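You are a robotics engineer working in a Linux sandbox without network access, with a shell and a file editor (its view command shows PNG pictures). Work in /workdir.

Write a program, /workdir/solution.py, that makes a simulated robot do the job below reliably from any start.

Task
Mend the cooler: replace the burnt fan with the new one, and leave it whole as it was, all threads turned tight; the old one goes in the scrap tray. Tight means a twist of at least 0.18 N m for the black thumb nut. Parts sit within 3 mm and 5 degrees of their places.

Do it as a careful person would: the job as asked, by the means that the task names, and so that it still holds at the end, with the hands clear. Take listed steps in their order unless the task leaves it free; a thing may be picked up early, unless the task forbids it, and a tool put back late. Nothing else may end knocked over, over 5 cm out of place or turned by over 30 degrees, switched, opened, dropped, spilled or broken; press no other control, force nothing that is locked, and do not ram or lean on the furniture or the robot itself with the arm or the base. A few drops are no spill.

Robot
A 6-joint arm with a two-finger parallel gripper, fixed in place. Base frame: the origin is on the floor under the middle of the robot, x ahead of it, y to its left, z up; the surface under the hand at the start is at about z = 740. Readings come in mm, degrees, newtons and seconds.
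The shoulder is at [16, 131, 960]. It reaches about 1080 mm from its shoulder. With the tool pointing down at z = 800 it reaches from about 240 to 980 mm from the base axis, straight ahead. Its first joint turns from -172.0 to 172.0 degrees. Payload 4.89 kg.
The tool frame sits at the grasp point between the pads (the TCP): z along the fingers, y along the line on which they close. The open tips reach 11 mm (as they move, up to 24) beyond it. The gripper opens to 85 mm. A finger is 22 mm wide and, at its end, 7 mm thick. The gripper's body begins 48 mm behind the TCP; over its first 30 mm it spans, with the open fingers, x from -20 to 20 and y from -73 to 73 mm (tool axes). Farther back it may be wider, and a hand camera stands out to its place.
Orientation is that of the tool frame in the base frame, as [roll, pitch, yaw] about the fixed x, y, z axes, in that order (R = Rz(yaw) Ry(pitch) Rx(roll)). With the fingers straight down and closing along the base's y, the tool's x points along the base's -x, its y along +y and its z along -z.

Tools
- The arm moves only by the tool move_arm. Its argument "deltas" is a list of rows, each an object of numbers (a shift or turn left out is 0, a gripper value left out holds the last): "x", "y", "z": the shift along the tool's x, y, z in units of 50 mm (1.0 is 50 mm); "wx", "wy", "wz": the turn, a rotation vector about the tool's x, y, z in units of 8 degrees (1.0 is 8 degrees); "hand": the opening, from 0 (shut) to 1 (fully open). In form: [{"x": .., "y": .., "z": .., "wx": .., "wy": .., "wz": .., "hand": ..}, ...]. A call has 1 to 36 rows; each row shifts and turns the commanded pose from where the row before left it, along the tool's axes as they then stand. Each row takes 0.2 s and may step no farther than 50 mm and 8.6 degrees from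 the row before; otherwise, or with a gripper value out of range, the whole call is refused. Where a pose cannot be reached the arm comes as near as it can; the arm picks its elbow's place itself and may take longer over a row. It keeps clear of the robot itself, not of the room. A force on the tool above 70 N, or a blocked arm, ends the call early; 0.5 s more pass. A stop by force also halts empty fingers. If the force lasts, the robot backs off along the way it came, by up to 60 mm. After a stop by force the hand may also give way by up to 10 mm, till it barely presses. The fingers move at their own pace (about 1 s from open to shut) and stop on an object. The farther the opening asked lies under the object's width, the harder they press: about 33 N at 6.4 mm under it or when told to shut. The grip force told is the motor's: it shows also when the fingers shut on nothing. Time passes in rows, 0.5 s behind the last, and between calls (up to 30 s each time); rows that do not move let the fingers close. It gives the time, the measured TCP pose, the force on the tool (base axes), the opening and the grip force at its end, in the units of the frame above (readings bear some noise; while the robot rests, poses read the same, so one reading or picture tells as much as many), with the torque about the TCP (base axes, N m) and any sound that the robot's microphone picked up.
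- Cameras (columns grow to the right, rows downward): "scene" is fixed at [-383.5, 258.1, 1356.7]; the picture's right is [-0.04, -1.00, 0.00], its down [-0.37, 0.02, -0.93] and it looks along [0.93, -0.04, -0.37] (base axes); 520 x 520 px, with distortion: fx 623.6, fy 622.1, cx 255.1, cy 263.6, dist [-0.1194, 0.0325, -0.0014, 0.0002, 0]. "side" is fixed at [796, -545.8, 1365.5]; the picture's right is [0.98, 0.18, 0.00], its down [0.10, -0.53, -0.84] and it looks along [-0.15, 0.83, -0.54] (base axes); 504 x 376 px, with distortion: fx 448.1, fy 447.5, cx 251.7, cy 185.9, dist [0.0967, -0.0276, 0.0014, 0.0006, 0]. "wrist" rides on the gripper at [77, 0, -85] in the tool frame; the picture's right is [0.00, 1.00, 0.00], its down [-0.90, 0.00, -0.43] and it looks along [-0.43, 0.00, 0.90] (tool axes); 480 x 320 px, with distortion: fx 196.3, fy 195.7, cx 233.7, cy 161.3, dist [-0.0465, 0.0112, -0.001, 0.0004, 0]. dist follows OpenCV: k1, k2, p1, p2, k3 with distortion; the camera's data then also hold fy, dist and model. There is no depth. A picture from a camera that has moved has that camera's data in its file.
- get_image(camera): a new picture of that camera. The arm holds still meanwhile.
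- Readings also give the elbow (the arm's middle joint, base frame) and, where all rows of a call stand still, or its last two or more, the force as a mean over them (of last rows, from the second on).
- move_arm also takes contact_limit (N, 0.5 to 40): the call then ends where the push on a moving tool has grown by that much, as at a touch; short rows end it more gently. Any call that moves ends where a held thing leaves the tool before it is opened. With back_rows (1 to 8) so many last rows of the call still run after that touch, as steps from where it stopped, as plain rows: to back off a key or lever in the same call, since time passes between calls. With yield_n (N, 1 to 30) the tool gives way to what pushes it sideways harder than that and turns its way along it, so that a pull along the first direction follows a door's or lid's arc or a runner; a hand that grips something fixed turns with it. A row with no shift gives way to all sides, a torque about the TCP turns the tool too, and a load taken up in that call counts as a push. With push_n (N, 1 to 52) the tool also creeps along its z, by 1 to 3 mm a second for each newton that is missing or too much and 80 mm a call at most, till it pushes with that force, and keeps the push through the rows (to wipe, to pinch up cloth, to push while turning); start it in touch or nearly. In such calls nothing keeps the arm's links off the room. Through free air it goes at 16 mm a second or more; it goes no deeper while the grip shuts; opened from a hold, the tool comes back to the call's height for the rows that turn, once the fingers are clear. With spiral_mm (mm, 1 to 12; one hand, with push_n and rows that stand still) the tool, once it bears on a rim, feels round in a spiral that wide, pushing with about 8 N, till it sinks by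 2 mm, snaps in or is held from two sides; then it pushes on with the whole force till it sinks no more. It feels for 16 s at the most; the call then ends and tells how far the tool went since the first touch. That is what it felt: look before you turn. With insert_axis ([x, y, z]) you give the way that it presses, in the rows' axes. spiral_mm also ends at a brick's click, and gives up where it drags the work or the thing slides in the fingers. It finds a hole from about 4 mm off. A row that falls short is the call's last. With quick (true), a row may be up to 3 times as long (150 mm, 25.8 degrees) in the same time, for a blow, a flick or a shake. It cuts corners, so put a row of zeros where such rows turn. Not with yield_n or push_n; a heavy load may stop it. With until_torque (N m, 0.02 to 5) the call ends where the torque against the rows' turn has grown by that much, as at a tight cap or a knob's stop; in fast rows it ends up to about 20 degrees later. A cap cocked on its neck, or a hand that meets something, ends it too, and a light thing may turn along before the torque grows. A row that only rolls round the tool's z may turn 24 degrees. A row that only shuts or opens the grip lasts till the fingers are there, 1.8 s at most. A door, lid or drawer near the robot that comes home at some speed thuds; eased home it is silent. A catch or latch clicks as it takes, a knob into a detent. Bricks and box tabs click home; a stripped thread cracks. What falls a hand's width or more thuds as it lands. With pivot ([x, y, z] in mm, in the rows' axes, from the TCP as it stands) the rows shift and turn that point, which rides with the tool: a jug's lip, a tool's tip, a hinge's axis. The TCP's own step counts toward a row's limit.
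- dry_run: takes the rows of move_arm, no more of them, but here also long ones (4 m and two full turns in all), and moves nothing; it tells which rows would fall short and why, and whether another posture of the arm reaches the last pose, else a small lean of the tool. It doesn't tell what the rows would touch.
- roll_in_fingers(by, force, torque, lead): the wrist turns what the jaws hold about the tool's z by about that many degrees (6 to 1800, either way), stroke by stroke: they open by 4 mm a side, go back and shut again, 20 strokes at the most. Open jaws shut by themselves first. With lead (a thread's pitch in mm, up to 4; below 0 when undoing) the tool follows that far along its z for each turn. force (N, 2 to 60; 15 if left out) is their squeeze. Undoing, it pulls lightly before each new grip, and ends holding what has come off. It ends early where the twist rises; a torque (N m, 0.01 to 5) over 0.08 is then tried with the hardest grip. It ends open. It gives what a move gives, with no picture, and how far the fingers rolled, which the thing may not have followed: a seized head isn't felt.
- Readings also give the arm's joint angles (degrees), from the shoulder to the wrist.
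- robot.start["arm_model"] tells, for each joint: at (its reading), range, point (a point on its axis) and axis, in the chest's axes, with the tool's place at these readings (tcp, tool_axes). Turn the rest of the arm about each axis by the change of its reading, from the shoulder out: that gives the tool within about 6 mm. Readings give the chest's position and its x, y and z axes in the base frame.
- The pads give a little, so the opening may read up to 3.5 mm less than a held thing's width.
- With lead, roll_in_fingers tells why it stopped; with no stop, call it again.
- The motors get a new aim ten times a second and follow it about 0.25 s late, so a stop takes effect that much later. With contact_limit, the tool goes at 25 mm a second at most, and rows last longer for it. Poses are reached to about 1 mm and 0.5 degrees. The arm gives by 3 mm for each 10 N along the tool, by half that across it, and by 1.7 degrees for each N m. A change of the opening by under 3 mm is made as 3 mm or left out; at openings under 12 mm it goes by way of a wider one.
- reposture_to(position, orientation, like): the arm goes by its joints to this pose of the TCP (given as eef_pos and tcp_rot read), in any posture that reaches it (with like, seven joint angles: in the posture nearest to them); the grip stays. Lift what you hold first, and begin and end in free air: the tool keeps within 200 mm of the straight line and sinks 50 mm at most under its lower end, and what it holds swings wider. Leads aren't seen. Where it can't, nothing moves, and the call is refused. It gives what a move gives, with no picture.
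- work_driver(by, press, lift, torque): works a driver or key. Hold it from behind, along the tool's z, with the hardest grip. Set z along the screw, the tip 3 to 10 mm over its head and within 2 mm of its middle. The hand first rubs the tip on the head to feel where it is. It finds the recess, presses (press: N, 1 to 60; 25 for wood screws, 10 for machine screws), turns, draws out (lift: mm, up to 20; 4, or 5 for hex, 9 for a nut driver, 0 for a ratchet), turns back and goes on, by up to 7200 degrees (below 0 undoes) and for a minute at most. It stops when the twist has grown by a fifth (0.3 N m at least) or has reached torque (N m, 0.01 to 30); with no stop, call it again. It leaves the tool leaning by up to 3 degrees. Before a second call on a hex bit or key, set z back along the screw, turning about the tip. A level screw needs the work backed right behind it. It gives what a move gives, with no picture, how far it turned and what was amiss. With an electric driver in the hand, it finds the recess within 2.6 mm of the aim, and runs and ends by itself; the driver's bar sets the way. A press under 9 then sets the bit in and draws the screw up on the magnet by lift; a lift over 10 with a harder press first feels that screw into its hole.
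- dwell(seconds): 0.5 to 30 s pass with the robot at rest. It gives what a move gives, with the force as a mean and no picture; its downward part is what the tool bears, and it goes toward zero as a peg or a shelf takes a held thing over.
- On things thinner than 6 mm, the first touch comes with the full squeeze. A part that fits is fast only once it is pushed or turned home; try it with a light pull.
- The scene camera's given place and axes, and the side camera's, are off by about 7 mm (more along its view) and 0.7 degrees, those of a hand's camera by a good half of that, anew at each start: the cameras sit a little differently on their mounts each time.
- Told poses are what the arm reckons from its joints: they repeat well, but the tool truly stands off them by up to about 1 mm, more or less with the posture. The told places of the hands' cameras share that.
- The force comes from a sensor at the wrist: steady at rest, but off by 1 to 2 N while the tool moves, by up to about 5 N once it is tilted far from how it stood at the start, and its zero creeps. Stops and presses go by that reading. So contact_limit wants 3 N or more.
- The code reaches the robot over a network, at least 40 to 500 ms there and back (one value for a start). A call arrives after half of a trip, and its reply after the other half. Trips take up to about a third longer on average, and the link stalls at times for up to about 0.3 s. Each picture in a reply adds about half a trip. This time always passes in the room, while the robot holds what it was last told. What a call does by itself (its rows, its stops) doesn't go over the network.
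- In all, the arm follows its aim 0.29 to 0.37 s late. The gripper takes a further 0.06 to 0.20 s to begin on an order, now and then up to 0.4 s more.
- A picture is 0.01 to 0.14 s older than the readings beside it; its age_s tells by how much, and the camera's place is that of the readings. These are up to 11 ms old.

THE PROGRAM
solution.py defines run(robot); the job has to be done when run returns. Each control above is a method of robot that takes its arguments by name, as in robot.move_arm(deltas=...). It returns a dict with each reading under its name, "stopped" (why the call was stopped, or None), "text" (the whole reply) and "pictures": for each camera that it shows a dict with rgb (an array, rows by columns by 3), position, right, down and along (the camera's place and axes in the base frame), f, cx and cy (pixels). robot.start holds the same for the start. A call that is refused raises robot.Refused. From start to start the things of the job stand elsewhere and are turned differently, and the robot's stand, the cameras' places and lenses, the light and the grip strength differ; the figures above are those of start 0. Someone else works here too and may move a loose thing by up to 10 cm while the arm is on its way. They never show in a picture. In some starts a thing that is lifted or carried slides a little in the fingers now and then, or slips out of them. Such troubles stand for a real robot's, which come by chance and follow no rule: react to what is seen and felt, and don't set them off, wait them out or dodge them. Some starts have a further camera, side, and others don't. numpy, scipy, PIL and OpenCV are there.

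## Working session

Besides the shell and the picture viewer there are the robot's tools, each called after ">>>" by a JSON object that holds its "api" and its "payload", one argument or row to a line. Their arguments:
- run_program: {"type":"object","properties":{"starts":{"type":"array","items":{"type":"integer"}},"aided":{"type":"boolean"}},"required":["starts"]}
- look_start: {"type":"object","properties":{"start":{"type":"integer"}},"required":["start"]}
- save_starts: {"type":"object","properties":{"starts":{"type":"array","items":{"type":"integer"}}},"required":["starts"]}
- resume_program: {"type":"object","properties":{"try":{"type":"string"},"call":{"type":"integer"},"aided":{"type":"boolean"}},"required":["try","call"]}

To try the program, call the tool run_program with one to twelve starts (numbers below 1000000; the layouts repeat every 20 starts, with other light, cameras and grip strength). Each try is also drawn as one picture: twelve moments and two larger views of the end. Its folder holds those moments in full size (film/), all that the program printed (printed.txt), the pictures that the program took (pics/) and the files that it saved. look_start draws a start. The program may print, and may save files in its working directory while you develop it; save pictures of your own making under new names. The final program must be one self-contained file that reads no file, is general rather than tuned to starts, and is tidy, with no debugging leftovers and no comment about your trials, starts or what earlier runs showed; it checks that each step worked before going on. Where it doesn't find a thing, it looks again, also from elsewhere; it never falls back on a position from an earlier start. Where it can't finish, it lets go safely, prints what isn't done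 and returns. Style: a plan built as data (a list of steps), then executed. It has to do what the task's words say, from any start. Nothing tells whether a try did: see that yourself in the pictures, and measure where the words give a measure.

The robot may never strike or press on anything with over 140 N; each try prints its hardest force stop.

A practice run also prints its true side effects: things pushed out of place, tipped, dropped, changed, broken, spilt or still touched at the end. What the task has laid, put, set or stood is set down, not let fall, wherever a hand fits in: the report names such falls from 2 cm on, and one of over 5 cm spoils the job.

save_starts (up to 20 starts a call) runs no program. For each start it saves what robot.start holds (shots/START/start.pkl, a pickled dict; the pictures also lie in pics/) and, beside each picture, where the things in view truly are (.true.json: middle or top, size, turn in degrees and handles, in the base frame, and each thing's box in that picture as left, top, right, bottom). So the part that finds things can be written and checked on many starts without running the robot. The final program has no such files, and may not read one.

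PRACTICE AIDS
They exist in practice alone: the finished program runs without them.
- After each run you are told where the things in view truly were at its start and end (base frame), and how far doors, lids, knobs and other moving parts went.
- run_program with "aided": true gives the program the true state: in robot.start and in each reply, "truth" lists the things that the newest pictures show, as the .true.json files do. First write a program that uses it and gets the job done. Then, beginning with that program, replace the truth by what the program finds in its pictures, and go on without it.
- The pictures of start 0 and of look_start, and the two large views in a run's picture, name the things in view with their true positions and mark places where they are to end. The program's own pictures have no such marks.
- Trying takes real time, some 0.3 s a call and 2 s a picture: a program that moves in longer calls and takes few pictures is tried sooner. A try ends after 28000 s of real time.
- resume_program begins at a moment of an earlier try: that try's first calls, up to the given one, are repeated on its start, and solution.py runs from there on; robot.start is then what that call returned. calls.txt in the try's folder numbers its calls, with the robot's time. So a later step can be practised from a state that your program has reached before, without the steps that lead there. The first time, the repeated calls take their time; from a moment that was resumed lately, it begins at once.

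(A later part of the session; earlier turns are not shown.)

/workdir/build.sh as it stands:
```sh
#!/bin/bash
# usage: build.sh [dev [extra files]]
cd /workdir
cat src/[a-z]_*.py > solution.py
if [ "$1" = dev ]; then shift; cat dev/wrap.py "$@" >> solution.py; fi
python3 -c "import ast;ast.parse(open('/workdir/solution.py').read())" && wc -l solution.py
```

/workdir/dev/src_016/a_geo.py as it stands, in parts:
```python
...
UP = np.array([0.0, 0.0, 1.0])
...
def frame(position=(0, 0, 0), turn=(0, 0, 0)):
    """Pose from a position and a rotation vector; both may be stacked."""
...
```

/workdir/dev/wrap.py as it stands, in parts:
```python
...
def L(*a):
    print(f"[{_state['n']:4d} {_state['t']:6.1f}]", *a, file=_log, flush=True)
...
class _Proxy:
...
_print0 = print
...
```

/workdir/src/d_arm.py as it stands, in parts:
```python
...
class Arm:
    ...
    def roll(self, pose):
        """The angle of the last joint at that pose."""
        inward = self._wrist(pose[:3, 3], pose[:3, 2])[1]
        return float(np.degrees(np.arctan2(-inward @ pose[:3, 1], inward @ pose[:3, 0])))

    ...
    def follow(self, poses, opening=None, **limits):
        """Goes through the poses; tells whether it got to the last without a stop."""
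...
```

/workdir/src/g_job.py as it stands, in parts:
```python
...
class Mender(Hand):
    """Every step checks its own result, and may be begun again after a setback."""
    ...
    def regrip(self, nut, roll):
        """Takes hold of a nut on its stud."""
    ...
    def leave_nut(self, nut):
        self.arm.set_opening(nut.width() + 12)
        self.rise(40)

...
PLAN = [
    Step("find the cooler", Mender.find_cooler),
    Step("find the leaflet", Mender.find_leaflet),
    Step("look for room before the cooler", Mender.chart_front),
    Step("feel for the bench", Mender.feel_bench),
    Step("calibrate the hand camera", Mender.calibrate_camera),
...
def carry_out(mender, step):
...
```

```bash
cd /workdir && cat dev/resume.py && cat src/f_hand.py && ls runs/020_start60/state* && grep -n STEP runs/020_start60/log.txt
```

```text
# ---- resume from a dumped state (practice only)
def run(robot):
    global _log
    import glob
    d, call, step, lost = RESUME
    _log = open("log.txt", "w")
    st = _pickle.load(open([f for f in sorted(glob.glob(f'/workdir/runs/{d}/state_*.pkl')) if int(f[-8:-4]) <= call][-1], 'rb'))
    r = _Proxy(robot); s = robot.get_image(camera="wrist"); s0 = robot.dwell(seconds=0.5)
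    full = _pickle.load(open('/workdir/shots/0/start.pkl', 'rb'))
    r.start = dict(s0); r.start["pictures"] = s["pictures"]; r.start["arm_model"] = full["arm_model"]
    m = Mender(r); sc = m.scene; sc.bench, sc.mat = st['bench'], st['mat']
    m.arm.mount.told, m.arm.mount.correction, m.arm.mount.slack = st['told'], st['correction'], 0.5
    if 'burnt fan' in st['things']:
        b = sc.things.pop('fan 2'); b.name, b.shape, b.aside = 'burnt fan', fan_shape(True), (170, -290); sc.things['burnt fan'] = b
    for n, (pose, last, mounted, home) in st['things'].items():
        t = sc.things[n]; t.pose, t.last, t.mounted, t.home = pose, last, mounted, home
    if lost: sc.things[lost[0]].lose(frame(lost[1]))
    try:
        for s in PLAN[step[0]:step[1]]: carry_out(m, s)
    except Exception:
        _print0(_tb.format_exc(), file=_log, flush=True); _print0(_tb.format_exc()[-300:])
    _print0(f"t={_state['t']} calls={_state['n']}")
# ---------------------------------------------------------------------------- handling things

Grasp = namedtuple("Grasp", "tool in_hand")

HOVER = 45.0                    # from where the last straight stretch of the way begins
PITCH_RANGE = (-50.0, 30.0)     # how far the hand can lean close to the bench: camera up, camera down


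def outward_lean(point, angle):
    """The rotation vector that swings a tool, pointing down at the point, to point away from the robot."""
    return angle * np.cross(unit(point * (1, 1, 0)), UP)


def grip_pitch(in_hand):
    """By how much the tool is pitched about the closing line from standing square on the held thing."""
    back = -inverse(in_hand)[:3, 2]
    return float(np.degrees(np.arctan2(back[0], back[2])))


def between_pads(in_hand):
    """A pose in the tool frame less what the flat pads rule out: it can only slide and pitch."""
    return frame(in_hand[:3, 3] * (1, 0, 1), (180, 0, 0)) @ frame(turn=(0, -grip_pitch(in_hand), 0))


class Hand:
    """Travels, looks, and takes and sets down things."""

    def __init__(self, robot):
        self.arm, self.scene = Arm(robot), Scene()
        self.held, self.in_hand = None, None

    def load(self, tool=np.eye(4)):
        return [box.at(tool @ self.in_hand) for box in self.held.shape.boxes] if self.held else []

    def follow(self, poses, **options):
        """Goes through the poses, minding the held thing; tells whether it went without a stop."""
        arrived = self.arm.follow(poses, **options)
        if self.held and (self.arm.let_slip or self.arm.opening < self.held.width() - 6):
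            thing, self.held = self.held, None
            thing.lose(self.arm.pose @ self.in_hand)
            thing.fallen = True
            raise Setback(f"the {thing.name} slipped from the fingers")
        return arrived

    def move(self, pose, step=30.0, **options):
        return self.follow(self.arm.path(self.arm.aim, pose, step), **options)

    def travel(self, goal, opening=None):
        """Goes to the goal over whatever stands in between, no higher than it has to."""
        arm, step = self.arm, 26.0 if self.held else 45.0
        riders = hand_boxes(max(arm.opening, opening or 0)) + self.load()
        for level, sloping in itertools.product(np.arange(self.scene.bench + 60, 1160, 12), (False, True)):
            first, last = (at_level(pose, max(pose[2, 3], level)) for pose in (arm.aim, goal))
            last = goal if sloping else last
            crossing = [first] + arm.path(first, last, 18)
            if all(map(arm.spans, crossing[1:])):
                gap, height = self.scene.clearance(riders, crossing, spacing=14)
                if gap > 16 and height > 43:
                    legs = [leg for leg in ((arm.aim, first), (first, last), (last, goal))
                            if distance(*leg) + angle_between(*leg) > 0.05]
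                    if not self.follow([pose for leg in legs for pose in arm.path(*leg, step)], opening=opening):
                        raise Setback("the hand was stopped on its way")
                    return
        raise Setback("there is no clear way for the hand")

    def lower(self, goal, force=5.0, beyond=4.0):
        """Goes down until it touches something; tells how far above the goal it ended."""
        near = shifted(goal, 13 * UP)
        if self.arm.aim[2, 3] < near[2, 3] or self.move(near, 5, contact_limit=force):
            self.move(shifted(goal, -beyond * UP), 2, contact_limit=force)
        return self.arm.pose[2, 3] - goal[2, 3]

    def rise(self, height):
        """Goes straight up, as far as the arm reaches; a held thing that is caught is let go of."""
        arm = self.arm
        steps = itertools.takewhile(arm.spans, arm.path(arm.aim, shifted(arm.aim, height * UP), 5))
        if not self.follow(list(steps), contact_limit=18) and self.held:
            arm.rest()
            if arm.pull > 12:
                self.move(shifted(arm.pose, -0.3 * arm.pull * UP))
                thing = self.let_go()
                thing.lose(thing.pose)
                raise Setback(f"the {thing.name} is caught")

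    def look(self):
        view = self.arm.look()
        if not self.held and self.scene.cooler.pose is not None:
            self.scene.chart(view)
        return view

    def look_at(self, point, height, yaw=None):
        """A picture from about that height over the point, or None if the hand can't get there."""
        yaw = heading(self.arm.aim) if yaw is None else yaw
        riders = hand_boxes(self.arm.opening) + self.load()
        for more, lean, turn in itertools.product((0, 50, 100), (0, 10, 20, 30, -12, -25), (0, 30, -30, 90, -90, 180)):
            pose = frame(point, outward_lean(point, lean)) @ pointing_down((0, 0, height + more), yaw + turn) @ frame((-25, 0, 0))
            if self.arm.reaches(pose) and self.scene.clearance(riders, [pose], spacing=14)[0] > 25:
                self.travel(pose, None if self.held else Arm.FULL_OPENING)
                return self.look()
        return None

    def lookouts(self, last):
        """Where to look for a thing: at its last place, round it, then all over. Gives point, height, yaw and scope."""
        yaw, workspace = heading(self.arm.aim), WORKSPACE.at(self.scene.cooler.pose)
        centre = workspace.nearest(np.r_[last[:2, 3], max(self.scene.bench, last[2, 3] - 60)])
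        yield centre, 190, yaw, 200
        for turn in (90, 210, 330):
            yield centre, 240, yaw + turn, 280
        for way in circle(150, sides=6):
            yield workspace.nearest(np.r_[centre[:2] + way, self.scene.bench]), 260, None, 450
        grid = carry(self.scene.cooler.pose, np.array(list(itertools.product((-330, -110, 110, 330), (-280, -80, 120), [0]))))
        for point in sorted(grid, key=lambda point: np.linalg.norm(point - centre)):
            yield point, 280, None, np.inf

    def find(self, thing, tumbled=True):
        """Looks for a thing till two views bear it out; a poor match only counts once the whole bench has been searched."""
        scene, tumbled, doubtful = self.scene, tumbled and thing.kind is not FIXTURE, []
        for point, height, yaw, scope in self.lookouts(thing.last):
            view = self.look_at(point, height, yaw)
            fit = scene.search(thing, [view], None, tumbled, thing.last, scope) if view else NO_FIT
            if merit(fit) > 0.25:
                views = [view, self.look_at(fit.pose[:3, 3], 110 + thing.shape.half().max(), heading(self.arm.aim) + 75) or view]
                fit = scene.search(thing, views, None, tumbled, fit.pose, 110)
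                if sure_of(thing, fit):
                    scene.note(thing, fit.pose)
                    scene.review(thing, views)
                    return
                if thing.bears_out(fit):
                    doubtful.append(fit)
        if not doubtful or len(thing.doubted) == 3:
            raise GiveUp(f"the {thing.name} is nowhere to be seen")
        fit = max(doubtful, key=lambda fit: merit(fit) - sum(distance(fit.pose, pose) < 20 for pose in thing.doubted))
        thing.doubted += (fit.pose,)
        scene.note(thing, fit.pose)

    def confirm(self, thing):
        """Checks in a new picture that a loose thing lies where it was, and notes its exact place."""
        scene = self.scene
        if scene.resting(thing, thing.pose) is None:
            grounded = thing.kind is not PLATE and thing.shape.foot(thing.pose) < scene.floor(thing, thing.pose) + 1
            spread = freedom((2, 2, 0.3 if grounded else 2), (2, 2, 2))
        else:
            spread = flat(3, 0 if thing.kind is NUT and abs(thing.pose[2, 2]) > 0.9 else 3)
        screens = scene.obstacles(thing) + self.load(self.arm.pose)
        fit = track(thing.shape, thing.pose, [self.look()], spread, scene.rng, screens)
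        if not thing.bears_out(fit):
            thing.lose(thing.pose)
            raise Setback(f"the {thing.name} is not where it was")
        scene.note(thing, fit.pose)

    def grasps(self, thing, pitches):
        """All ways to grip the thing across its y, pitched so about that line from the side that is up."""
        reach, half = tip_reach(thing.width()), thing.shape.half()
        for pose, pitch in itertools.product(thing.variants(thing.pose), pitches):
            side = 90 * round(np.degrees(np.arctan2(pose[2, 0], pose[2, 2])) / 90)
            if abs(pose[2, 1]) > min(abs(variant[2, 1]) for variant in thing.variants(pose)) + (0.1 if side % 180 else 0.6):
                continue
            slants = [(half[0 if side % 180 else 2], pitch)]
            if side:
                if (pitch < 0) != (side > 0) and side % 180:
                    continue
                slants.append((half[2 if side % 180 else 0] + 2, sum(PITCH_RANGE) - pitch))
            heights, slants = np.transpose(slants)
            sines, spare = np.sin(np.radians(slants)), 2.0 if side else thing.kind.spare
            depths = {offset: ((heights - spare - 11 * np.abs(sines) - offset * sines) / np.cos(np.radians(slants))).min()
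                      for offset in (0, -2.5, 2.5, -5, 5)}
            offset = max(depths, key=lambda offset: depths[offset] - 0.4 * abs(offset))
            tool = frame(turn=(0, side + pitch, 0)) @ pointing_down((offset, 0, reach - depths[offset]), 0)
            yield Grasp(pose @ tool, inverse(tool))

    def choose_grasp(self, thing, berth):
        """The squarest grasp with room for the hand, if any; a thing that has tipped is gripped so that it can be stood up."""
        arm, boxes = self.arm, hand_boxes(thing.width() + 14)
        choices = [(0,), (-10, 10), (-20, 20), (-32,)] if tilt(thing.pose) < 45 else [PITCH_RANGE, (-35, 15), (-20, 0)]
        rated = []
        for pitches in choices:
            for grasp in self.grasps(thing, pitches):
                way = [grasp.tool @ frame((0, 0, -back)) for back in (3, 20, HOVER)]
                if all(map(arm.reaches, way + [grasp.tool, shifted(grasp.tool, HOVER * UP)])):
                    gap, height = self.scene.clearance(boxes, way, [thing])
                    turning = abs(arm.roll(grasp.tool) - arm.roll(arm.aim)) / 150
                    at_home = self.scene.home(thing) @ inverse(thing.pose) @ grasp.tool
                    awkward = 3 * (thing.kind is PLATE and not arm.reaches(at_home))
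                    if gap > berth and height > 0:
                        rated.append((min(gap, 14) - turning - awkward - abs(pitches[0]) / 20, len(rated), grasp))
            if rated and max(rated)[0] > 2:
                break
        return max(rated)[-1] if rated else None

    def drag_clear(self, thing):
        """Presses on a hemmed-in thing with shut fingers and slides it into the open, if there is a way."""
        arm, scene, boxes = self.arm, self.scene, hand_boxes(0)
        top = thing.pose[:3, 3] + UP / (np.abs(thing.pose[2, :3]) / thing.shape.half()).max()
        along = heading(thing.pose if abs(thing.pose[2, 0]) < 0.7 else thing.pose @ frame(turn=90 * UP))
        tools = [frame(top, (along + yaw) * UP) @ frame(turn=(0, pitch, 0)) @ pointing_down(tip_reach(0) * UP, 0)
                 for pitch in (0, -20, 20, -35) for yaw in range(0, 360, 45)]
        for shift, tool in itertools.product(scene.ways_out(thing)[:6], tools):
            hover = shifted(tool, HOVER * UP)
            way = [hover, shifted(tool, 20 * UP)] + [shifted(tool, share * shift) for share in np.linspace(0, 1, 6)]
            if all(map(arm.reaches, way)) and scene.clearance(boxes, way, [thing])[0] > 4:
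                self.travel(hover, thing.width() + 14)
                self.confirm(thing)
                arm.set_opening(0)
                self.lower(tool, force=4)
                arm.wipe(shift)
                self.rise(HOVER)
                thing.lose(shifted(thing.pose, shift))
                thing.berth = Thing.berth
                raise Setback(f"the {thing.name} had to be slid into the open first")

    def reach_for(self, thing):
        """A grasp on the thing: a roomy one, or a narrow one if it can't be given room."""
        grasp = None if thing.mounted else self.choose_grasp(thing, thing.berth) or self.drag_clear(thing)
        grasp = grasp or self.choose_grasp(thing, 0)
        if grasp is None:
            if not thing.mounted:
                thing.lose(thing.pose)
            raise Setback(f"there is no room to grip the {thing.name}")
        return grasp

    def shut_on(self, thing):
        self.arm.set_opening(thing.width() - 10)
        if abs(self.arm.opening - thing.width() + 1) > 3.5:
            self.arm.set_opening(thing.width() + 14)
            thing.lose(thing.pose)
            raise Setback(f"the fingers missed the {thing.name}")

    def aim_at(self, thing, grasp):
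        """The tool pose of the grasp on the thing as it lies now."""
        if not thing.mounted:
            self.confirm(thing)
        return thing.nearest_variant(thing.pose, grasp.tool @ grasp.in_hand) @ inverse(grasp.in_hand)

    def take(self, thing):
        """Grips a thing, watching it all the way down, and lifts it clear."""
        if self.held is thing:
            return
        for _ in range(4):
            grasp = self.reach_for(thing)
            self.travel(grasp.tool @ frame((0, 0, -HOVER)), thing.width() + 14)
            tool = self.aim_at(thing, grasp)
            if distance(tool, grasp.tool) < 2.5:
                break
        else:
            raise Setback(f"the {thing.name} won't lie still")
        if not self.move(tool, 5, contact_limit=6):
            thing.berth += 5
            raise Setback(f"the fingers met something on their way to the {thing.name}")
        tool = self.aim_at(thing, grasp)
        if distance(tool, self.arm.pose) > 5:
            raise Setback(f"the {thing.name} has shifted")
        self.arm.settle(tool)
        self.shut_on(thing)
        self.hold(thing, between_pads(inverse(self.arm.pose) @ tool @ grasp.in_hand))

    def hold(self, thing, in_hand):
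        """Lifts the gripped thing straight up: off the studs, or off the bench."""
        gripped = self.arm.pose @ in_hand
        over_studs = self.scene.bench + STUD_TOP + 6 - thing.shape.foot(gripped)
        thing.home = thing.nearest_variant(thing.home, thing.home @ inverse(thing.pose) @ gripped)
        self.held, self.in_hand = thing, in_hand
        thing.lose(gripped)
        self.rise(max(over_studs, 12) if self.scene.over_cooler(gripped[:3, 3]) else 20)

    def check_hold(self):
        """Measures how the thing now sits in the fingers; tells whether that could be seen."""
        view, plays = self.look(), [((1.5, 0.4, 4), (0.5, 4, 0.5))]
        if self.held.kind is NUT:       # so small that its size says little of its distance
            plays.insert(0, ((0, 0.4, 4), (0, 0, 0)))
        for shifts, turns in plays:
            fit = track(self.held.shape, view.tool @ self.in_hand, [view], freedom(shifts, turns, view.tool), self.scene.rng)
            if self.held.bears_out(fit):
                self.in_hand = between_pads(inverse(view.tool) @ fit.pose)
                return True
        return False

    def setting(self, spot, yaw, lean):
        """The tool pose that sets the held thing on the spot, as nearly upright as the hand can turn it."""
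        pitch = grip_pitch(self.in_hand)
        side = 0 if abs(pitch) < 95 else 90 * np.sign(pitch)
        pose = spot @ frame(turn=yaw * UP) @ frame(turn=(0, np.clip(pitch - side, *PITCH_RANGE) - pitch, 0))
        pose = turned(pose, outward_lean(spot[:3, 3], lean))
        return shifted(pose, (spot[2, 3] - self.held.shape.foot(pose)) * UP) @ inverse(self.in_hand)

    def choose_setting(self, spots, leans=(0,)):
        arm, boxes = self.arm, hand_boxes(self.held.width() + 14)
        for lean in leans:
            for spot in spots:
                options = [(spot, yaw, lean) for yaw in self.held.kind.yaws if yaw % 90 == 0]
                for option in sorted(options, key=lambda o: abs(arm.roll(self.setting(*o)) - arm.roll(arm.aim))):
                    way = [shifted(self.setting(*option), up * UP) for up in (8, 30, 70)]
                    if all(map(arm.reaches, way)) and self.scene.clearance(boxes + self.load(), way)[0] > 5:
                        return option
        raise Setback(f"there is no room to set the {self.held.name} down")

    def set_down(self, option):
        self.check_hold()
        tool = self.setting(*option)
        self.move(shifted(tool, HOVER * UP))
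        if self.lower(tool, beyond=10) > 13:
            self.scene.mat[np.linalg.norm(self.scene.CELLS - tool[:2, 3], axis=-1) < self.held.shape.half().max()] = False
            raise Setback(f"something lies where the {self.held.name} was to go")
        thing = self.let_go()
        self.scene.note(thing, shifted(thing.pose, (option[0][2, 3] - thing.shape.foot(thing.pose)) * UP))
        self.confirm(thing)

    def park(self):
        """Lays the held thing on a free spot of the mat."""
        option = self.choose_setting(self.scene.free_spots(self.held))
        self.travel(shifted(self.setting(*option), HOVER * UP))
        self.set_down(option)

    def let_go(self):
        thing, self.held = self.held, None
        thing.pose = thing.last = self.arm.pose @ self.in_hand
        thing.fallen, thing.berth, thing.doubted = False, Thing.berth, ()
        self.arm.set_opening(thing.width() + 14)
        self.move(self.arm.aim @ frame((0, 0, -HOVER)), 12)
        return thing

    def take_squarely(self, thing):
        """Takes a thing, and takes it afresh until it sits square and deep in the fingers."""
        for _ in range(5):
            self.take(thing)
            if self.check_hold() and self.holds_squarely():
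                return
            self.park()
        raise Setback(f"the {thing.name} won't sit square in the fingers")

    def holds_squarely(self):
        thing = self.held
        slide = self.in_hand[2, 3] - thing.grip_height()
        return tilt(self.in_hand) > 174 and slide < (3 if thing.kind is NUT else 11)


runs/020_start60/state_0007.pkl
runs/020_start60/state_0010.pkl
runs/020_start60/state_0014.pkl
runs/020_start60/state_0026.pkl
runs/020_start60/state_0085.pkl
runs/020_start60/state_0149.pkl
runs/020_start60/state_0166.pkl
runs/020_start60/state_0181.pkl
runs/020_start60/state_0198.pkl
runs/020_start60/state_0201.pkl
runs/020_start60/state_0230.pkl
runs/020_start60/state_0287.pkl
runs/020_start60/state_0315.pkl
runs/020_start60/state_0342.pkl
runs/020_start60/state_0370.pkl
runs/020_start60/state_0430.pkl
runs/020_start60/state_0498.pkl
runs/020_start60/state_0511.pkl
runs/020_start60/state_0534.pkl
runs/020_start60/state_0557.pkl
runs/020_start60/state_0571.pkl
runs/020_start60/state_0579.pkl
runs/020_start60/state_0582.pkl
runs/020_start60/state_0584.pkl
1:[   0    0.0] STEP find the cooler cpu 1 rss 87
12:[   7   10.1] STEP find the leaflet cpu 3 rss 126
14:[   7   10.1] STEP look for room before the cooler cpu 5 rss 139
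18:[  10   17.2] STEP feel for the bench cpu 5 rss 139
26:[  14   25.3] STEP calibrate the hand camera cpu 6 rss 139
47:[  26   43.3] STEP find the scrap tray cpu 9 rss 200
51:[  26   43.3] STEP find the new fan cpu 12 rss 200
55:[  26   43.3] STEP take off the left nut cpu 15 rss 200
148:[  85  159.3] STEP take off the right nut cpu 15 rss 200
246:[ 149  277.0] STEP lift off the grille cpu 16 rss 200
284:[ 166  303.2] STEP lift off the filter cassette cpu 17 rss 200
320:[ 181  327.9] STEP lift off the fan frame cpu 18 rss 200
358:[ 198  353.3] STEP pick out the burnt fan cpu 19 rss 200
363:[ 201  356.3] STEP put the burnt fan in the scrap tray cpu 19 rss 200
428:[ 230  392.6] STEP seat the new fan cpu 20 rss 200
567:[ 287  463.3] STEP put back the fan frame cpu 23 rss 200
634:[ 315  496.7] STEP put back the filter cassette cpu 25 rss 200
700:[ 342  529.9] STEP put back the grille cpu 26 rss 200
767:[ 370  564.6] STEP screw on the left nut, loosely cpu 28 rss 200
863:[ 430  663.7] STEP screw on the right nut cpu 30 rss 200
968:[ 498  784.9] STEP screw down the left nut cpu 32 rss 200
986:[ 511  805.1] STEP tighten the right nut cpu 32 rss 200
1014:[ 534  838.8] STEP tighten the left nut cpu 32 rss 200
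1042:[ 557  873.6] STEP check that the right nut is still tight cpu 32 rss 200
1061:[ 571  894.3] STEP check that the burnt fan still lies in the tray cpu 32 rss 200
1077:[ 579  908.2] STEP look the cooler over cpu 33 rss 200
1082:[ 582  915.7] STEP take the hand away cpu 33 rss 200
```

```bash
cd /workdir && cat src/b_models.py
```

```text
# ---------------------------------------------------------------------------- models

COLOURS = ("mat", "dark", "metal", "grey", "white", "blue", "yellow", "red", "brown", "brass")
MAT = COLOURS.index("mat")

STUD_X, STUD_TOP = 82.0, 113.3      # cooler frame: x along it, z up from the bench
THREAD_TOP, THREAD_PITCH = 111.0, 1.0
SEAT_XS, SEAT_Z, SEAT_RIM = (-44.0, 0.0, 44.0), 46.0, 4.0
TRAY_FLOOR = 4.0


def rectangle(half_x, half_y, x=0.0, y=0.0):
    return np.array([(-1, -1), (1, -1), (1, 1), (-1, 1)]) * (half_x, half_y) + (x, y)


def circle(radius, x=0.0, y=0.0, sides=16):
    angles = np.arange(sides) * 2 * np.pi / sides
    return np.c_[np.cos(angles), np.sin(angles)] * radius / np.cos(np.pi / sides) + (x, y)


class Shape:
    """A rigid thing: boxes that it fills, and sampled edges and coloured patches that it shows.

    An edge row holds a point, its direction, the normals of its two faces, its length and
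    whether it shows when both faces do. A patch row holds a point, its normal, area and colour.
    """

    def __init__(self, spacing):
        self.spacing = spacing
        self.boxes, self.colours, self.corners = [], [], np.zeros((0, 3))
        self.edges, self.patches = np.zeros((0, 14)), np.zeros((0, 8))

    def _ticks(self, length, coarse=1.0):
        count = max(1, int(round(length / (self.spacing * coarse))))
        return (np.arange(count) + 0.5) / count

    def _edge(self, a, b, normal, other, crease):
        length = np.linalg.norm(b - a)
        ticks = self._ticks(length)
        rows = [np.r_[a + t * (b - a), unit(b - a), normal, other, length / len(ticks), crease] for t in ticks]
        self.edges = np.vstack([self.edges, rows])

    def _face(self, corner, side, other, normal, colour, outline=None):
        ticks = list(itertools.product(self._ticks(np.linalg.norm(side), 1.5), self._ticks(np.linalg.norm(other), 1.5)))
        area = np.linalg.norm(np.cross(side, other)) / len(ticks)
        rows = np.array([np.r_[corner + s * side + t * other, normal, area, COLOURS.index(colour)] for s, t in ticks])
        self.patches = np.vstack([self.patches, rows if outline is None else rows[self._inside(rows, outline)]])

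    @staticmethod
    def _inside(rows, outline):
        return np.array([cv2.pointPolygonTest(np.float32(outline), (x, y), False) >= 0 for x, y in rows[:, :2]], bool)

    def prism(self, outline, bottom, top, colour, creases=False, edges=True):
        low, high = np.r_[outline.min(0), bottom], np.r_[outline.max(0), top]
        self.boxes.append(Box.between(low, high))
        self.colours.append(colour)
        lower, upper = np.insert(outline, 2, bottom, 1), np.insert(outline, 2, top, 1)
        self.corners = np.vstack([self.corners, lower, upper])
        normals = unit(np.cross(np.roll(lower, -1, 0) - lower, upper - lower))
        for i, normal in enumerate(normals):
            j = (i + 1) % len(outline)
            self._face(lower[i], lower[j] - lower[i], upper[i] - lower[i], normal, colour)
            if edges:
                self._edge(lower[i], lower[j], normal, -UP, creases)
                self._edge(upper[i], upper[j], normal, UP, creases)
                self._edge(lower[i], upper[i], normal, normals[i - 1], False)
        for corner, normal in ((low, -UP), (low + (top - bottom) * UP, UP)):
            self._face(corner, (high - low) * (1, 0, 0), (high - low) * (0, 1, 0), normal, colour, outline)
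        return self

    def cylinder(self, radius, bottom, top, colour, creases=False):
        self.prism(circle(radius, sides=4 * round(0.55 * radius)), bottom, top, colour, creases)
        bar = Box.between((-0.94 * radius, -0.39 * radius, bottom), (0.94 * radius, 0.39 * radius, top))
        self.boxes[-1:] = [bar.at(frame(turn=yaw * UP)) for yaw in (0, 45, 90, 135)]
        self.colours += 3 * [colour]
        return self

    def mark(self, outline, z, colour=None, facing=1, edges=True):
        """A print on the top or bottom face; without a colour it is a hole."""
        corners = np.c_[outline, np.full(len(outline), z)]
        if edges:
            for a, b in zip(corners, np.roll(corners, -1, 0)):
                self._edge(a, b, facing * UP, facing * UP, True)
        covered = self._inside(self.patches, outline) & (np.abs(self.patches[:, 2] - z) < 0.01)
        if colour:
            self.patches[covered, 7] = COLOURS.index(colour)
        else:
            self.patches = self.patches[~covered]
        return self

    def add(self, other, pose):
        """Takes in another shape that stands at pose."""
        edges, patches = other.edges.copy(), other.patches.copy()
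        for rows, vectors in ((edges, (3, 6, 9)), (patches, (3,))):
            rows[:, :3] = carry(pose, rows[:, :3])
            for i in vectors:
                rows[:, i:i + 3] = rows[:, i:i + 3] @ pose[:3, :3].T
        self.edges, self.patches = np.vstack([self.edges, edges]), np.vstack([self.patches, patches])
        self.corners = np.vstack([self.corners, carry(pose, other.corners)])
        self.boxes += [box.at(pose) for box in other.boxes]
        self.colours += other.colours
        return self

    def exposed(self, pose, view):
        """The shape less what it hides of itself in that view."""
        eye, part = carry(inverse(pose), view.camera()[:3, 3]), copy.copy(self)
        part.patches, part.edges = (rows[~np.any([box.hides(rows[:, :3], eye) for box in self.boxes], 0)]
                                    for rows in (self.patches, self.edges))
        return part

    def half(self):
        return np.abs(self.corners).max(0)

    def foot(self, pose):
        """The height of the lowest point."""
        return carry(pose, self.corners)[:, 2].min()


def plate_shape(width, thickness, colour, windows):
    shape = Shape(7).prism(rectangle(92, width / 2), -thickness / 2, thickness / 2, colour)
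    for facing in (1, -1):
        for x in (-STUD_X, STUD_X):
            shape.mark(circle(4, x, sides=12), facing * thickness / 2, facing=facing)
        for window in windows:
            shape.mark(window, facing * thickness / 2, facing=facing)
    return shape


def fan_shape(burnt):
    shape = Shape(3.5).prism(rectangle(20, 20), -14, 14, "brown" if burnt else "dark")
    for facing in (1, -1):
        shape.mark(circle(18.5), facing * 14, "dark", facing, edges=False)
    shape.mark(circle(8.5), -14, "brown" if burnt else "dark", -1, edges=False)
    shape.mark(circle(10.4, sides=24), 14, "brown" if burnt else "white")
    shape.mark(circle(7 if burnt else 4.4), 14, "dark" if burnt else "blue")
    return shape


def nut_shape():
    """A black knob on a brass hub."""
    shape = Shape(3).cylinder(12.7, -3.5, 8.5, "dark", creases=True).cylinder(7, -8.5, -3.5, "brass")
    for facing in (1, -1):
        shape.mark(circle(2.9, sides=8), facing * 8.5, "dark", facing)
    return shape


def base_shape():
    """The fixed part of the cooler: base plate, heat sink, clamps and studs."""
    shape = Shape(9).prism(rectangle(125.5, 55.2), 0, 6, "dark")
    shape.prism(rectangle(94.7, 34), 6, SEAT_Z, "grey")
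    for side in (-1, 1):
        shape.prism(rectangle(6, 31, side * 101), 6, 12, "metal", edges=False)
        shape.prism(rectangle(11, 15, side * 112), 6, 18, "metal", edges=False)
        shape.prism(rectangle(2.5, 2.5, side * STUD_X), SEAT_Z, STUD_TOP, "grey", edges=False)
    return shape


def tray_shape():
    rim = 58.7 * np.array([(-.93, -1), (.93, -1), (1, -.93), (1, .93), (.93, 1), (-.93, 1), (-1, .93), (-1, -.93)])
    shape = Shape(8).prism(rim, -15, 15, "red")
    walls = [Box.between((-58, -58, -15), (58, 58, TRAY_FLOOR - 15))]
    for quarter in range(4):
        walls.append(Box.between((56, -54, -15), (58.7, 54, 15)).at(frame(turn=90 * quarter * UP)))
    shape.boxes, shape.colours = walls, ["red"] * len(walls)
    return shape


def leaflet_shape():
    """The board leans back from its front edge, which runs along x through the origin."""
    board = Shape(14).prism(rectangle(210, 153, y=153), -2, 0, "white")
    return Shape(14).add(board, frame(turn=(60, 0, 0)))


# yaws: turns about its z that leave a part as it was; rests: the turns in which it can come to lie;
# spare: how far the finger tips stay above its foot; entry: height of its foot where its place takes it in;
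# fill: the least share of its surface that has to show the right colour.
Kind = namedtuple("Kind", "yaws rests spare entry fill")
UPRIGHT, PROPPED, ON_SIDE, UPSIDE_DOWN = (0, 0, 0), (60, 0, 0), (0, 90, 0), (0, 180, 0)
PLATE = Kind((0, 180), (UPRIGHT, PROPPED), 1.8, STUD_TOP, 0.82)
FAN = Kind((0, 90, 180, 270), (UPRIGHT, ON_SIDE, UPSIDE_DOWN), 7.0, SEAT_Z + SEAT_RIM, 0.55)
NUT = Kind(tuple(range(0, 360, 15)), (UPRIGHT, ON_SIDE, UPSIDE_DOWN), 2.8, STUD_TOP, 0.5)
FIXTURE = Kind((0,), (UPRIGHT,), 0.0, 0.0, 0.55)


@dataclass(eq=False)
class Thing:
    name: str
    shape: Shape
    kind: Kind
    home: np.ndarray = None     # its place in the cooler's frame
    aside: tuple = (0, -150)    # where it had best be laid, in the cooler's frame
    pose: np.ndarray = None     # where it lies, if that is known
    last: np.ndarray = None     # where it was last, and is looked for first
    mounted: bool = False
    fallen: bool = False        # it has slipped from the fingers, and hasn't been set down since
    berth: float = 2.5          # the room that the open fingers need round it while it lies loose
    doubted: tuple = ()         # poses at which it has been sought on poor evidence

    def boxes(self):
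        return [box.at(self.pose) for box in self.shape.boxes]

    def width(self):
        return 2 * self.shape.half()[1]

    def grip_height(self):
        """How far above its centre the TCP stands in a square grip."""
        return self.kind.spare - self.shape.half()[2] + tip_reach(self.width())

    def variants(self, pose):
        """The poses that can't be told from this one."""
        return [pose @ frame(turn=yaw * UP) for yaw in self.kind.yaws]

    def nearest_variant(self, pose, like):
        return min(self.variants(pose), key=lambda variant: angle_between(variant, like))

    def lose(self, last):
        self.last, self.pose, self.mounted = last, None, False

    def bears_out(self, fit):
        return fit.support > 0.45 and fit.fill > self.kind.fill and fit.seen > (0.15 if fit.support > 0.8 else 0.33)


def make_things():
    """The cooler's parts from the bottom up, and what stands around it."""
    fan, nut = fan_shape(False), nut_shape()
    parts = [Thing("cooler", base_shape(), FIXTURE, frame())]
    parts += [Thing(f"fan {i + 1}", fan, FAN, frame((x, 0, 60))) for i, x in enumerate(SEAT_XS)]
    parts += [
        Thing("frame", plate_shape(52, 10, "blue", [circle(17.4, x) for x in SEAT_XS]), PLATE,
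              frame((0, 0, 79)), (0, -130)),
        Thing("cassette", plate_shape(48, 12, "yellow", [rectangle(67.4, 19.5)]), PLATE, frame((0, 0, 90)), (0, -220)),
        Thing("grille", plate_shape(52, 9, "grey", [rectangle(70, 23)]), PLATE, frame((0, 0, 100.5)), (0, -310)),
        Thing("left nut", nut, NUT, frame((-STUD_X, 0, 113.5)), (-170, -120)),
        Thing("right nut", nut, NUT, frame((STUD_X, 0, 113.5)), (170, -120))]
    for part in parts:
        part.mounted = True
    others = [Thing("new fan", fan, FAN, frame((0, 0, 60)), (170, -210)),
              Thing("tray", tray_shape(), FIXTURE), Thing("leaflet", leaflet_shape(), FIXTURE)]
    return {thing.name: thing for thing in parts + others}


def assembly(things):
    """One shape of several things in their places, less what they cover of each other."""
    shape = Shape(9)
    for thing in things:
        shape.add(thing.shape, thing.home)

    def open_to_view(points):
        return ~np.any([box.gap(points) < -0.01 for box in shape.boxes], 0)

    shape.patches = shape.patches[open_to_view(shape.patches[:, :3] + 5 * shape.patches[:, 3:6])
                                  & (shape.patches[:, 5] > -0.5)]
    shape.edges = shape.edges[open_to_view(shape.edges[:, :3] + shape.edges[:, 6:9] + shape.edges[:, 9:12])]
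    return shape


def tip_reach(opening):
    """How far the finger tips reach beyond the TCP."""
    return float(np.interp(opening, (0, 26, 40, 52, 60, 85), (24, 23.8, 22.4, 20.5, 18.6, 10.8)))


def finger_boxes(opening):
    """Palm, pads and links, in the tool frame."""
    tip, pad = tip_reach(opening), opening / 2
    boxes = [Box.between((-22, -45, -80), (22, 45, -55))]
    for side in (-1, 1):
        boxes += [Box.between((-11, side * pad, tip - 38), (11, side * (pad + 7), tip)),
                  Box.between((-7, side * pad, tip - 38), (7, side * (pad + 13), tip - 11)),
                  Box.between((-19, side * min(pad, 0.45 * pad + 12), -75), (19, side * (pad + 16), tip - 42)),
                  Box.between((-14, side * (pad + 16), -80), (14, side * (52 + 0.5 * pad), tip - 50))]
    return boxes


def hand_boxes(opening):
    """The fingers with the wrist and the camera behind them."""
    return finger_boxes(opening) + [Box.between((-45, -45, -290), (45, 45, -76)),
                                    Box.between((42, -20, -125), (100, 20, -72))]
```

```bash
cd /workdir && cat > dev/probe.py <<'E'


def _truth(m):
    r = m.arm.robot._r.get_image(camera="wrist")
    out = []
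    for n in ("left nut", "right nut"):
        home = m.scene.home(m.things[n])[:3, 3]
        c = [t for t in r.get("truth") or [] if "nut" in t["name"] and np.linalg.norm(np.array(t["centre"]) - home) < 20]
        out.append((c[0]["yaw"], c[0]["centre"][2], c[0]["tilt"]) if c else None)
    g = [t for t in r.get("truth") or [] if "grille" in t["name"]]
    return out, [(t["centre"][2], t["foot_top_z"], t["tilt"]) for t in g]
def probe(m, name, steps, roll=None):
    nut, arm = m.things[name], m.arm
    if roll is not None:
        m.regrip(nut, roll)
    L("PROBE", name, "start", _truth(m))
    for a in steps:
        arm.follow([arm.aim @ frame(turn=a * UP)] * 3)
        L("PROBE", name, f"roll {arm.roll(arm.pose):.1f} twist {arm.twist - arm.idle_twist:.2f} w {arm.opening}", _truth(m))
E
cat > /tmp/e1.py <<'E'
def run(robot):
    global _log
    _log = open("log.txt", "w")
    m = Mender(_Proxy(robot))
    try:
        for s in PLAN[:5]: carry_out(m, s)
        probe(m, "left nut", [-3]*20 + [-10]*4 + [10]*4 + [3]*36, 0)
        m.leave_nut(m.things["left nut"])
        probe(m, "right nut", [3]*20, 0)
        m.leave_nut(m.things["right nut"])
    except Exception:
        _print0(_tb.format_exc(), file=_log, flush=True); _print0(_tb.format_exc()[-300:])
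E
./build.sh dev dev/probe.py /tmp/e1.py
```

```text
1974 solution.py
```

>>> {"api": "run_program", "payload": {
  "starts": [41],
  "aided": true
}}

```text
start 41: the program ran to its end; ended at 215 s after 214 calls; force stops 0; side effects: none; picture: runs/021_start41/film.png
truly, at the start (base frame, mm): fan middle [630.0, -106.0, 800.0], turned -90.0 degrees; fan middle [644.0, -333.0, 754.0], turned -99.0 degrees; fan middle [630.0, -194.0, 800.0], turned -90.0 degrees; blue fan frame middle [630.0, -150.0, 819.0], turned -90.0 degrees; yellow filter cassette middle [630.0, -150.0, 830.0], turned -90.0 degrees; fan grille middle [630.0, -150.0, 840.0], turned -90.0 degrees; black thumb nut middle [630.0, -68.0, 853.0], turned -90.0 degrees; black thumb nut middle [630.0, -232.0, 853.0], turned -90.0 degrees; burnt fan middle [630.0, -150.0, 800.0], turned -90.0 degrees; scrap tray top [702.0, -451.0, 744.0], turned 106.0 degrees; scrap tray middle [702.0, -451.0, 755.0], turned 106.0 degrees
truly, at the end (base frame, mm): fan middle [630.0, -106.0, 800.0], turned -90.0 degrees; fan middle [644.0, -333.0, 754.0], turned -99.0 degrees; fan middle [630.0, -194.0, 800.0], turned -90.0 degrees; blue fan frame middle [630.0, -150.0, 819.0], turned -90.0 degrees; yellow filter cassette middle [630.0, -150.0, 830.0], turned -90.0 degrees; fan grille middle [630.0, -150.0, 840.0], turned -90.0 degrees; black thumb nut middle [630.0, -68.0, 853.0], turned -134.0 degrees; black thumb nut middle [630.0, -232.0, 853.0], turned -138.0 degrees; burnt fan middle [630.0, -150.0, 800.0], turned -90.0 degrees; scrap tray top [702.0, -451.0, 744.0], turned 106.0 degrees; leaflet middle [876.0, -125.0, 873.0], turned -85.0 degrees; scrap tray middle [702.0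, -451.0, 755.0], turned 106.0 degrees
```

```bash
cd /workdir && grep -E "PROBE|heard" runs/021_start41/log.txt | cut -c15-200
```

```text
PROBE left nut start ([(-90.0, 853.0, 0), (-90.0, 853.0, 0)], [(840.0, [836.0, 845.0], 0)])
PROBE left nut roll -2.9 twist -0.06 w 24.4 ([(-87.0, 853.0, 0), (-90.0, 853.0, 0)], [(840.0, [836.0, 845.0], 0)])
PROBE left nut roll -6.0 twist -0.05 w 24.4 ([(-84.0, 853.0, 0), (-90.0, 853.0, 0)], [(840.0, [836.0, 845.0], 0)])
PROBE left nut roll -9.2 twist -0.06 w 24.4 ([(-81.0, 853.0, 0), (-90.0, 853.0, 0)], [(840.0, [836.0, 845.0], 0)])
PROBE left nut roll -12.0 twist -0.05 w 24.4 ([(-78.0, 853.0, 0), (-90.0, 853.0, 0)], [(840.0, [836.0, 845.0], 0)])
PROBE left nut roll -15.2 twist -0.05 w 24.4 ([(-75.0, 853.0, 0), (-90.0, 853.0, 0)], [(840.0, [836.0, 845.0], 0)])
PROBE left nut roll -18.0 twist -0.03 w 24.4 ([(-72.0, 853.0, 0), (-90.0, 853.0, 0)], [(840.0, [836.0, 845.0], 0)])
PROBE left nut roll -21.2 twist -0.04 w 24.4 ([(-69.0, 853.0, 0), (-90.0, 853.0, 0)], [(840.0, [836.0, 845.0], 0)])
PROBE left nut roll -24.3 twist -0.04 w 24.4 ([(-66.0, 853.0, 0), (-90.0, 853.0, 0)], [(840.0, [836.0, 845.0], 0)])
PROBE left nut roll -27.3 twist -0.01 w 24.4 ([(-63.0, 853.0, 0), (-90.0, 853.0, 0)], [(840.0, [836.0, 845.0], 0)])
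PROBE left nut roll -30.1 twist -0.04 w 24.4 ([(-60.0, 853.0, 0), (-90.0, 853.0, 0)], [(840.0, [836.0, 845.0], 0)])
PROBE left nut roll -33.3 twist -0.02 w 24.4 ([(-57.0, 853.0, 0), (-90.0, 853.0, 0)], [(840.0, [836.0, 845.0], 0)])
PROBE left nut roll -36.1 twist -0.02 w 24.4 ([(-54.0, 853.0, 0), (-90.0, 853.0, 0)], [(840.0, [836.0, 845.0], 0)])
PROBE left nut roll -39.0 twist -0.04 w 24.4 ([(-51.0, 853.0, 0), (-90.0, 853.0, 0)], [(840.0, [836.0, 845.0], 0)])
PROBE left nut roll -42.3 twist -0.03 w 24.4 ([(-48.0, 853.0, 0), (-90.0, 853.0, 0)], [(840.0, [836.0, 845.0], 0)])
PROBE left nut roll -45.0 twist 0.00 w 24.4 ([(-45.0, 853.0, 0), (-90.0, 853.0, 0)], [(840.0, [836.0, 845.0], 0)])
PROBE left nut roll -48.0 twist -0.03 w 24.4 ([(-42.0, 853.0, 0), (-90.0, 853.0, 0)], [(840.0, [836.0, 845.0], 0)])
PROBE left nut roll -51.3 twist -0.04 w 24.4 ([(-39.0, 853.0, 0), (-90.0, 853.0, 0)], [(840.0, [836.0, 845.0], 0)])
PROBE left nut roll -54.1 twist -0.05 w 24.4 ([(-36.0, 854.0, 0), (-90.0, 853.0, 0)], [(840.0, [836.0, 845.0], 0)])
PROBE left nut roll -57.0 twist -0.06 w 24.4 ([(-33.0, 854.0, 0), (-90.0, 853.0, 0)], [(840.0, [836.0, 845.0], 0)])
PROBE left nut roll -60.4 twist -0.05 w 24.4 ([(-30.0, 854.0, 0), (-90.0, 853.0, 0)], [(840.0, [836.0, 845.0], 0)])
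PROBE left nut roll -70.3 twist -0.03 w 24.4 ([(-20.0, 854.0, 0), (-90.0, 853.0, 0)], [(840.0, [836.0, 845.0], 0)])
PROBE left nut roll -80.4 twist -0.01 w 24.4 ([(-9.0, 854.0, 0), (-90.0, 853.0, 0)], [(840.0, [836.0, 845.0], 0)])
PROBE left nut roll -90.3 twist 0.00 w 24.4 ([(1.0, 854.0, 0), (-90.0, 853.0, 0)], [(840.0, [836.0, 845.0], 0)])
PROBE left nut roll -100.0 twist -0.03 w 24.4 ([(10.0, 854.0, 0), (-90.0, 853.0, 0)], [(840.0, [836.0, 845.0], 0)])
PROBE left nut roll -90.4 twist -0.03 w 24.4 ([(1.0, 854.0, 0), (-90.0, 853.0, 0)], [(840.0, [836.0, 845.0], 0)])
PROBE left nut roll -80.2 twist -0.01 w 24.4 ([(-9.0, 854.0, 0), (-90.0, 853.0, 0)], [(840.0, [836.0, 845.0], 0)])
PROBE left nut roll -70.2 twist 0.02 w 24.4 ([(-19.0, 854.0, 0), (-90.0, 853.0, 0)], [(840.0, [836.0, 845.0], 0)])
PROBE left nut roll -60.3 twist -0.03 w 24.4 ([(-29.0, 854.0, 0), (-90.0, 853.0, 0)], [(840.0, [836.0, 845.0], 0)])
PROBE left nut roll -57.2 twist 0.00 w 24.4 ([(-32.0, 854.0, 0), (-90.0, 853.0, 0)], [(840.0, [836.0, 845.0], 0)])
PROBE left nut roll -54.3 twist 0.00 w 24.4 ([(-35.0, 854.0, 0), (-90.0, 853.0, 0)], [(840.0, [836.0, 845.0], 0)])
PROBE left nut roll -51.2 twist 0.01 w 24.4 ([(-38.0, 854.0, 0), (-90.0, 853.0, 0)], [(840.0, [836.0, 845.0], 0)])
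PROBE left nut roll -48.3 twist 0.01 w 24.4 ([(-41.0, 853.0, 0), (-90.0, 853.0, 0)], [(840.0, [836.0, 845.0], 0)])
PROBE left nut roll -45.5 twist 0.00 w 24.4 ([(-44.0, 853.0, 0), (-90.0, 853.0, 0)], [(840.0, [836.0, 845.0], 0)])
PROBE left nut roll -42.4 twist 0.00 w 24.4 ([(-47.0, 853.0, 0), (-90.0, 853.0, 0)], [(840.0, [836.0, 845.0], 0)])
PROBE left nut roll -39.2 twist -0.01 w 24.0 ([(-50.0, 853.0, 0), (-90.0, 853.0, 0)], [(840.0, [836.0, 845.0], 0)])
PROBE left nut roll -36.2 twist 0.01 w 24.4 ([(-53.0, 853.0, 0), (-90.0, 853.0, 0)], [(840.0, [836.0, 845.0], 0)])
PROBE left nut roll -33.4 twist 0.01 w 24.4 ([(-56.0, 853.0, 0), (-90.0, 853.0, 0)], [(840.0, [836.0, 845.0], 0)])
PROBE left nut roll -30.2 twist 0.00 w 24.0 ([(-59.0, 853.0, 0), (-90.0, 853.0, 0)], [(840.0, [836.0, 845.0], 0)])
PROBE left nut roll -27.3 twist 0.01 w 24.0 ([(-62.0, 853.0, 0), (-90.0, 853.0, 0)], [(840.0, [836.0, 845.0], 0)])
PROBE left nut roll -24.1 twist -0.03 w 24.0 ([(-65.0, 853.0, 0), (-90.0, 853.0, 0)], [(840.0, [836.0, 845.0], 0)])
PROBE left nut roll -21.3 twist 0.03 w 24.0 ([(-68.0, 853.0, 0), (-90.0, 853.0, 0)], [(840.0, [836.0, 845.0], 0)])
PROBE left nut roll -18.2 twist 0.02 w 24.0 ([(-71.0, 853.0, 0), (-90.0, 853.0, 0)], [(840.0, [836.0, 845.0], 0)])
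PROBE left nut roll -15.4 twist 0.00 w 24.0 ([(-74.0, 853.0, 0), (-90.0, 853.0, 0)], [(840.0, [836.0, 845.0], 0)])
PROBE left nut roll -12.2 twist 0.00 w 24.0 ([(-77.0, 853.0, 0), (-90.0, 853.0, 0)], [(840.0, [836.0, 845.0], 0)])
PROBE left nut roll -9.1 twist 0.01 w 24.0 ([(-80.0, 853.0, 0), (-90.0, 853.0, 0)], [(840.0, [836.0, 845.0], 0)])
PROBE left nut roll -6.3 twist 0.03 w 24.0 ([(-83.0, 853.0, 0), (-90.0, 853.0, 0)], [(840.0, [836.0, 845.0], 0)])
PROBE left nut roll -3.1 twist 0.02 w 24.0 ([(-86.0, 853.0, 0), (-90.0, 853.0, 0)], [(840.0, [836.0, 845.0], 0)])
PROBE left nut roll -0.3 twist 0.04 w 24.0 ([(-89.0, 853.0, 0), (-90.0, 853.0, 0)], [(840.0, [836.0, 845.0], 0)])
PROBE left nut roll 2.7 twist 0.05 w 24.0 ([(-92.0, 853.0, 0), (-90.0, 853.0, 0)], [(840.0, [836.0, 845.0], 0)])
PROBE left nut roll 5.7 twist 0.01 w 24.0 ([(-95.0, 853.0, 0), (-90.0, 853.0, 0)], [(840.0, [836.0, 845.0], 0)])
PROBE left nut roll 9.0 twist 0.00 w 24.0 ([(-98.0, 853.0, 0), (-90.0, 853.0, 0)], [(840.0, [836.0, 845.0], 0)])
PROBE left nut roll 11.5 twist 0.01 w 24.0 ([(-101.0, 853.0, 0), (-90.0, 853.0, 0)], [(840.0, [836.0, 845.0], 0)])
PROBE left nut roll 14.6 twist 0.07 w 24.0 ([(-103.0, 853.0, 0), (-90.0, 853.0, 0)], [(840.0, [836.0, 845.0], 0)])
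PROBE left nut roll 17.6 twist 0.02 w 24.0 ([(-106.0, 853.0, 0), (-90.0, 853.0, 0)], [(840.0, [836.0, 845.0], 0)])
PROBE left nut roll 20.6 twist 0.11 w 24.0 ([(-109.0, 853.0, 0), (-90.0, 853.0, 0)], [(840.0, [836.0, 845.0], 0)])
PROBE left nut roll 23.6 twist 0.11 w 24.0 ([(-112.0, 853.0, 0), (-90.0, 853.0, 0)], [(840.0, [836.0, 845.0], 0)])
PROBE left nut roll 26.6 twist 0.06 w 24.0 ([(-115.0, 853.0, 0), (-90.0, 853.0, 0)], [(840.0, [836.0, 845.0], 0)])
PROBE left nut roll 29.5 twist 0.11 w 24.0 ([(-118.0, 853.0, 0), (-90.0, 853.0, 0)], [(840.0, [836.0, 845.0], 0)])
PROBE left nut roll 32.6 twist 0.12 w 24.0 ([(-120.0, 853.0, 0), (-90.0, 853.0, 0)], [(840.0, [836.0, 845.0], 0)])
PROBE left nut roll 35.5 twist 0.17 w 24.0 ([(-123.0, 853.0, 0), (-90.0, 853.0, 0)], [(840.0, [836.0, 845.0], 0)])
PROBE left nut roll 38.4 twist 0.16 w 24.0 ([(-126.0, 853.0, 0), (-90.0, 853.0, 0)], [(840.0, [836.0, 845.0], 0)])
PROBE left nut roll 41.5 twist 0.11 w 24.0 ([(-129.0, 853.0, 0), (-90.0, 853.0, 0)], [(840.0, [836.0, 845.0], 0)])
PROBE left nut roll 44.3 twist 0.19 w 24.0 ([(-131.0, 853.0, 0), (-90.0, 853.0, 0)], [(840.0, [836.0, 845.0], 0)])
PROBE left nut roll 47.3 twist 0.25 w 24.0 ([(-134.0, 853.0, 0), (-90.0, 853.0, 0)], [(840.0, [836.0, 845.0], 0)])
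PROBE right nut start ([(-134.0, 853.0, 0), (-90.0, 853.0, 0)], [(840.0, [836.0, 845.0], 0)])
PROBE right nut roll 2.4 twist 0.18 w 25.6 ([(-134.0, 853.0, 0), (-93.0, 853.0, 0)], [(840.0, [836.0, 845.0], 0)])
PROBE right nut roll 5.8 twist 0.17 w 25.6 ([(-134.0, 853.0, 0), (-96.0, 853.0, 0)], [(840.0, [836.0, 845.0], 0)])
PROBE right nut roll 8.4 twist 0.16 w 25.6 ([(-134.0, 853.0, 0), (-98.0, 853.0, 0)], [(840.0, [836.0, 845.0], 0)])
PROBE right nut roll 11.5 twist 0.20 w 25.6 ([(-134.0, 853.0, 0), (-101.0, 853.0, 0)], [(840.0, [836.0, 845.0], 0)])
PROBE right nut roll 14.4 twist 0.17 w 25.6 ([(-134.0, 853.0, 0), (-104.0, 853.0, 0)], [(840.0, [836.0, 845.0], 0)])
PROBE right nut roll 17.5 twist 0.20 w 25.6 ([(-134.0, 853.0, 0), (-107.0, 853.0, 0)], [(840.0, [836.0, 845.0], 0)])
PROBE right nut roll 20.4 twist 0.14 w 25.6 ([(-134.0, 853.0, 0), (-110.0, 853.0, 0)], [(840.0, [836.0, 845.0], 0)])
PROBE right nut roll 23.6 twist 0.14 w 25.6 ([(-134.0, 853.0, 0), (-113.0, 853.0, 0)], [(840.0, [836.0, 845.0], 0)])
PROBE right nut roll 26.6 twist 0.19 w 25.6 ([(-134.0, 853.0, 0), (-116.0, 853.0, 0)], [(840.0, [836.0, 845.0], 0)])
PROBE right nut roll 29.6 twist 0.17 w 25.6 ([(-134.0, 853.0, 0), (-119.0, 853.0, 0)], [(840.0, [836.0, 845.0], 0)])
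PROBE right nut roll 32.4 twist 0.14 w 25.6 ([(-134.0, 853.0, 0), (-122.0, 853.0, 0)], [(840.0, [836.0, 845.0], 0)])
PROBE right nut roll 35.3 twist 0.25 w 25.6 ([(-134.0, 853.0, 0), (-124.0, 853.0, 0)], [(840.0, [836.0, 845.0], 0)])
PROBE right nut roll 38.3 twist 0.20 w 25.6 ([(-134.0, 853.0, 0), (-127.0, 853.0, 0)], [(840.0, [836.0, 845.0], 0)])
PROBE right nut roll 41.3 twist 0.21 w 25.6 ([(-134.0, 853.0, 0), (-130.0, 853.0, 0)], [(840.0, [836.0, 845.0], 0)])
PROBE right nut roll 44.3 twist 0.26 w 25.6 ([(-134.0, 853.0, 0), (-132.0, 853.0, 0)], [(840.0, [836.0, 845.0], 0)])
PROBE right nut roll 47.4 twist 0.24 w 25.6 ([(-134.0, 853.0, 0), (-135.0, 853.0, 0)], [(840.0, [836.0, 845.0], 0)])
PROBE right nut roll 50.3 twist 0.23 w 25.6 ([(-134.0, 853.0, 0), (-136.0, 853.0, 0)], [(840.0, [836.0, 845.0], 0)])
PROBE right nut roll 53.3 twist 0.18 w 26.0 ([(-134.0, 853.0, 0), (-137.0, 853.0, 0)], [(840.0, [836.0, 845.0], 0)])
PROBE right nut roll 56.4 twist 0.25 w 26.0 ([(-134.0, 853.0, 0), (-137.0, 853.0, 0)], [(840.0, [836.0, 845.0], 0)])
PROBE right nut roll 59.4 twist 0.16 w 26.0 ([(-134.0, 853.0, 0), (-138.0, 853.0, 0)], [(840.0, [836.0, 845.0], 0)])
```

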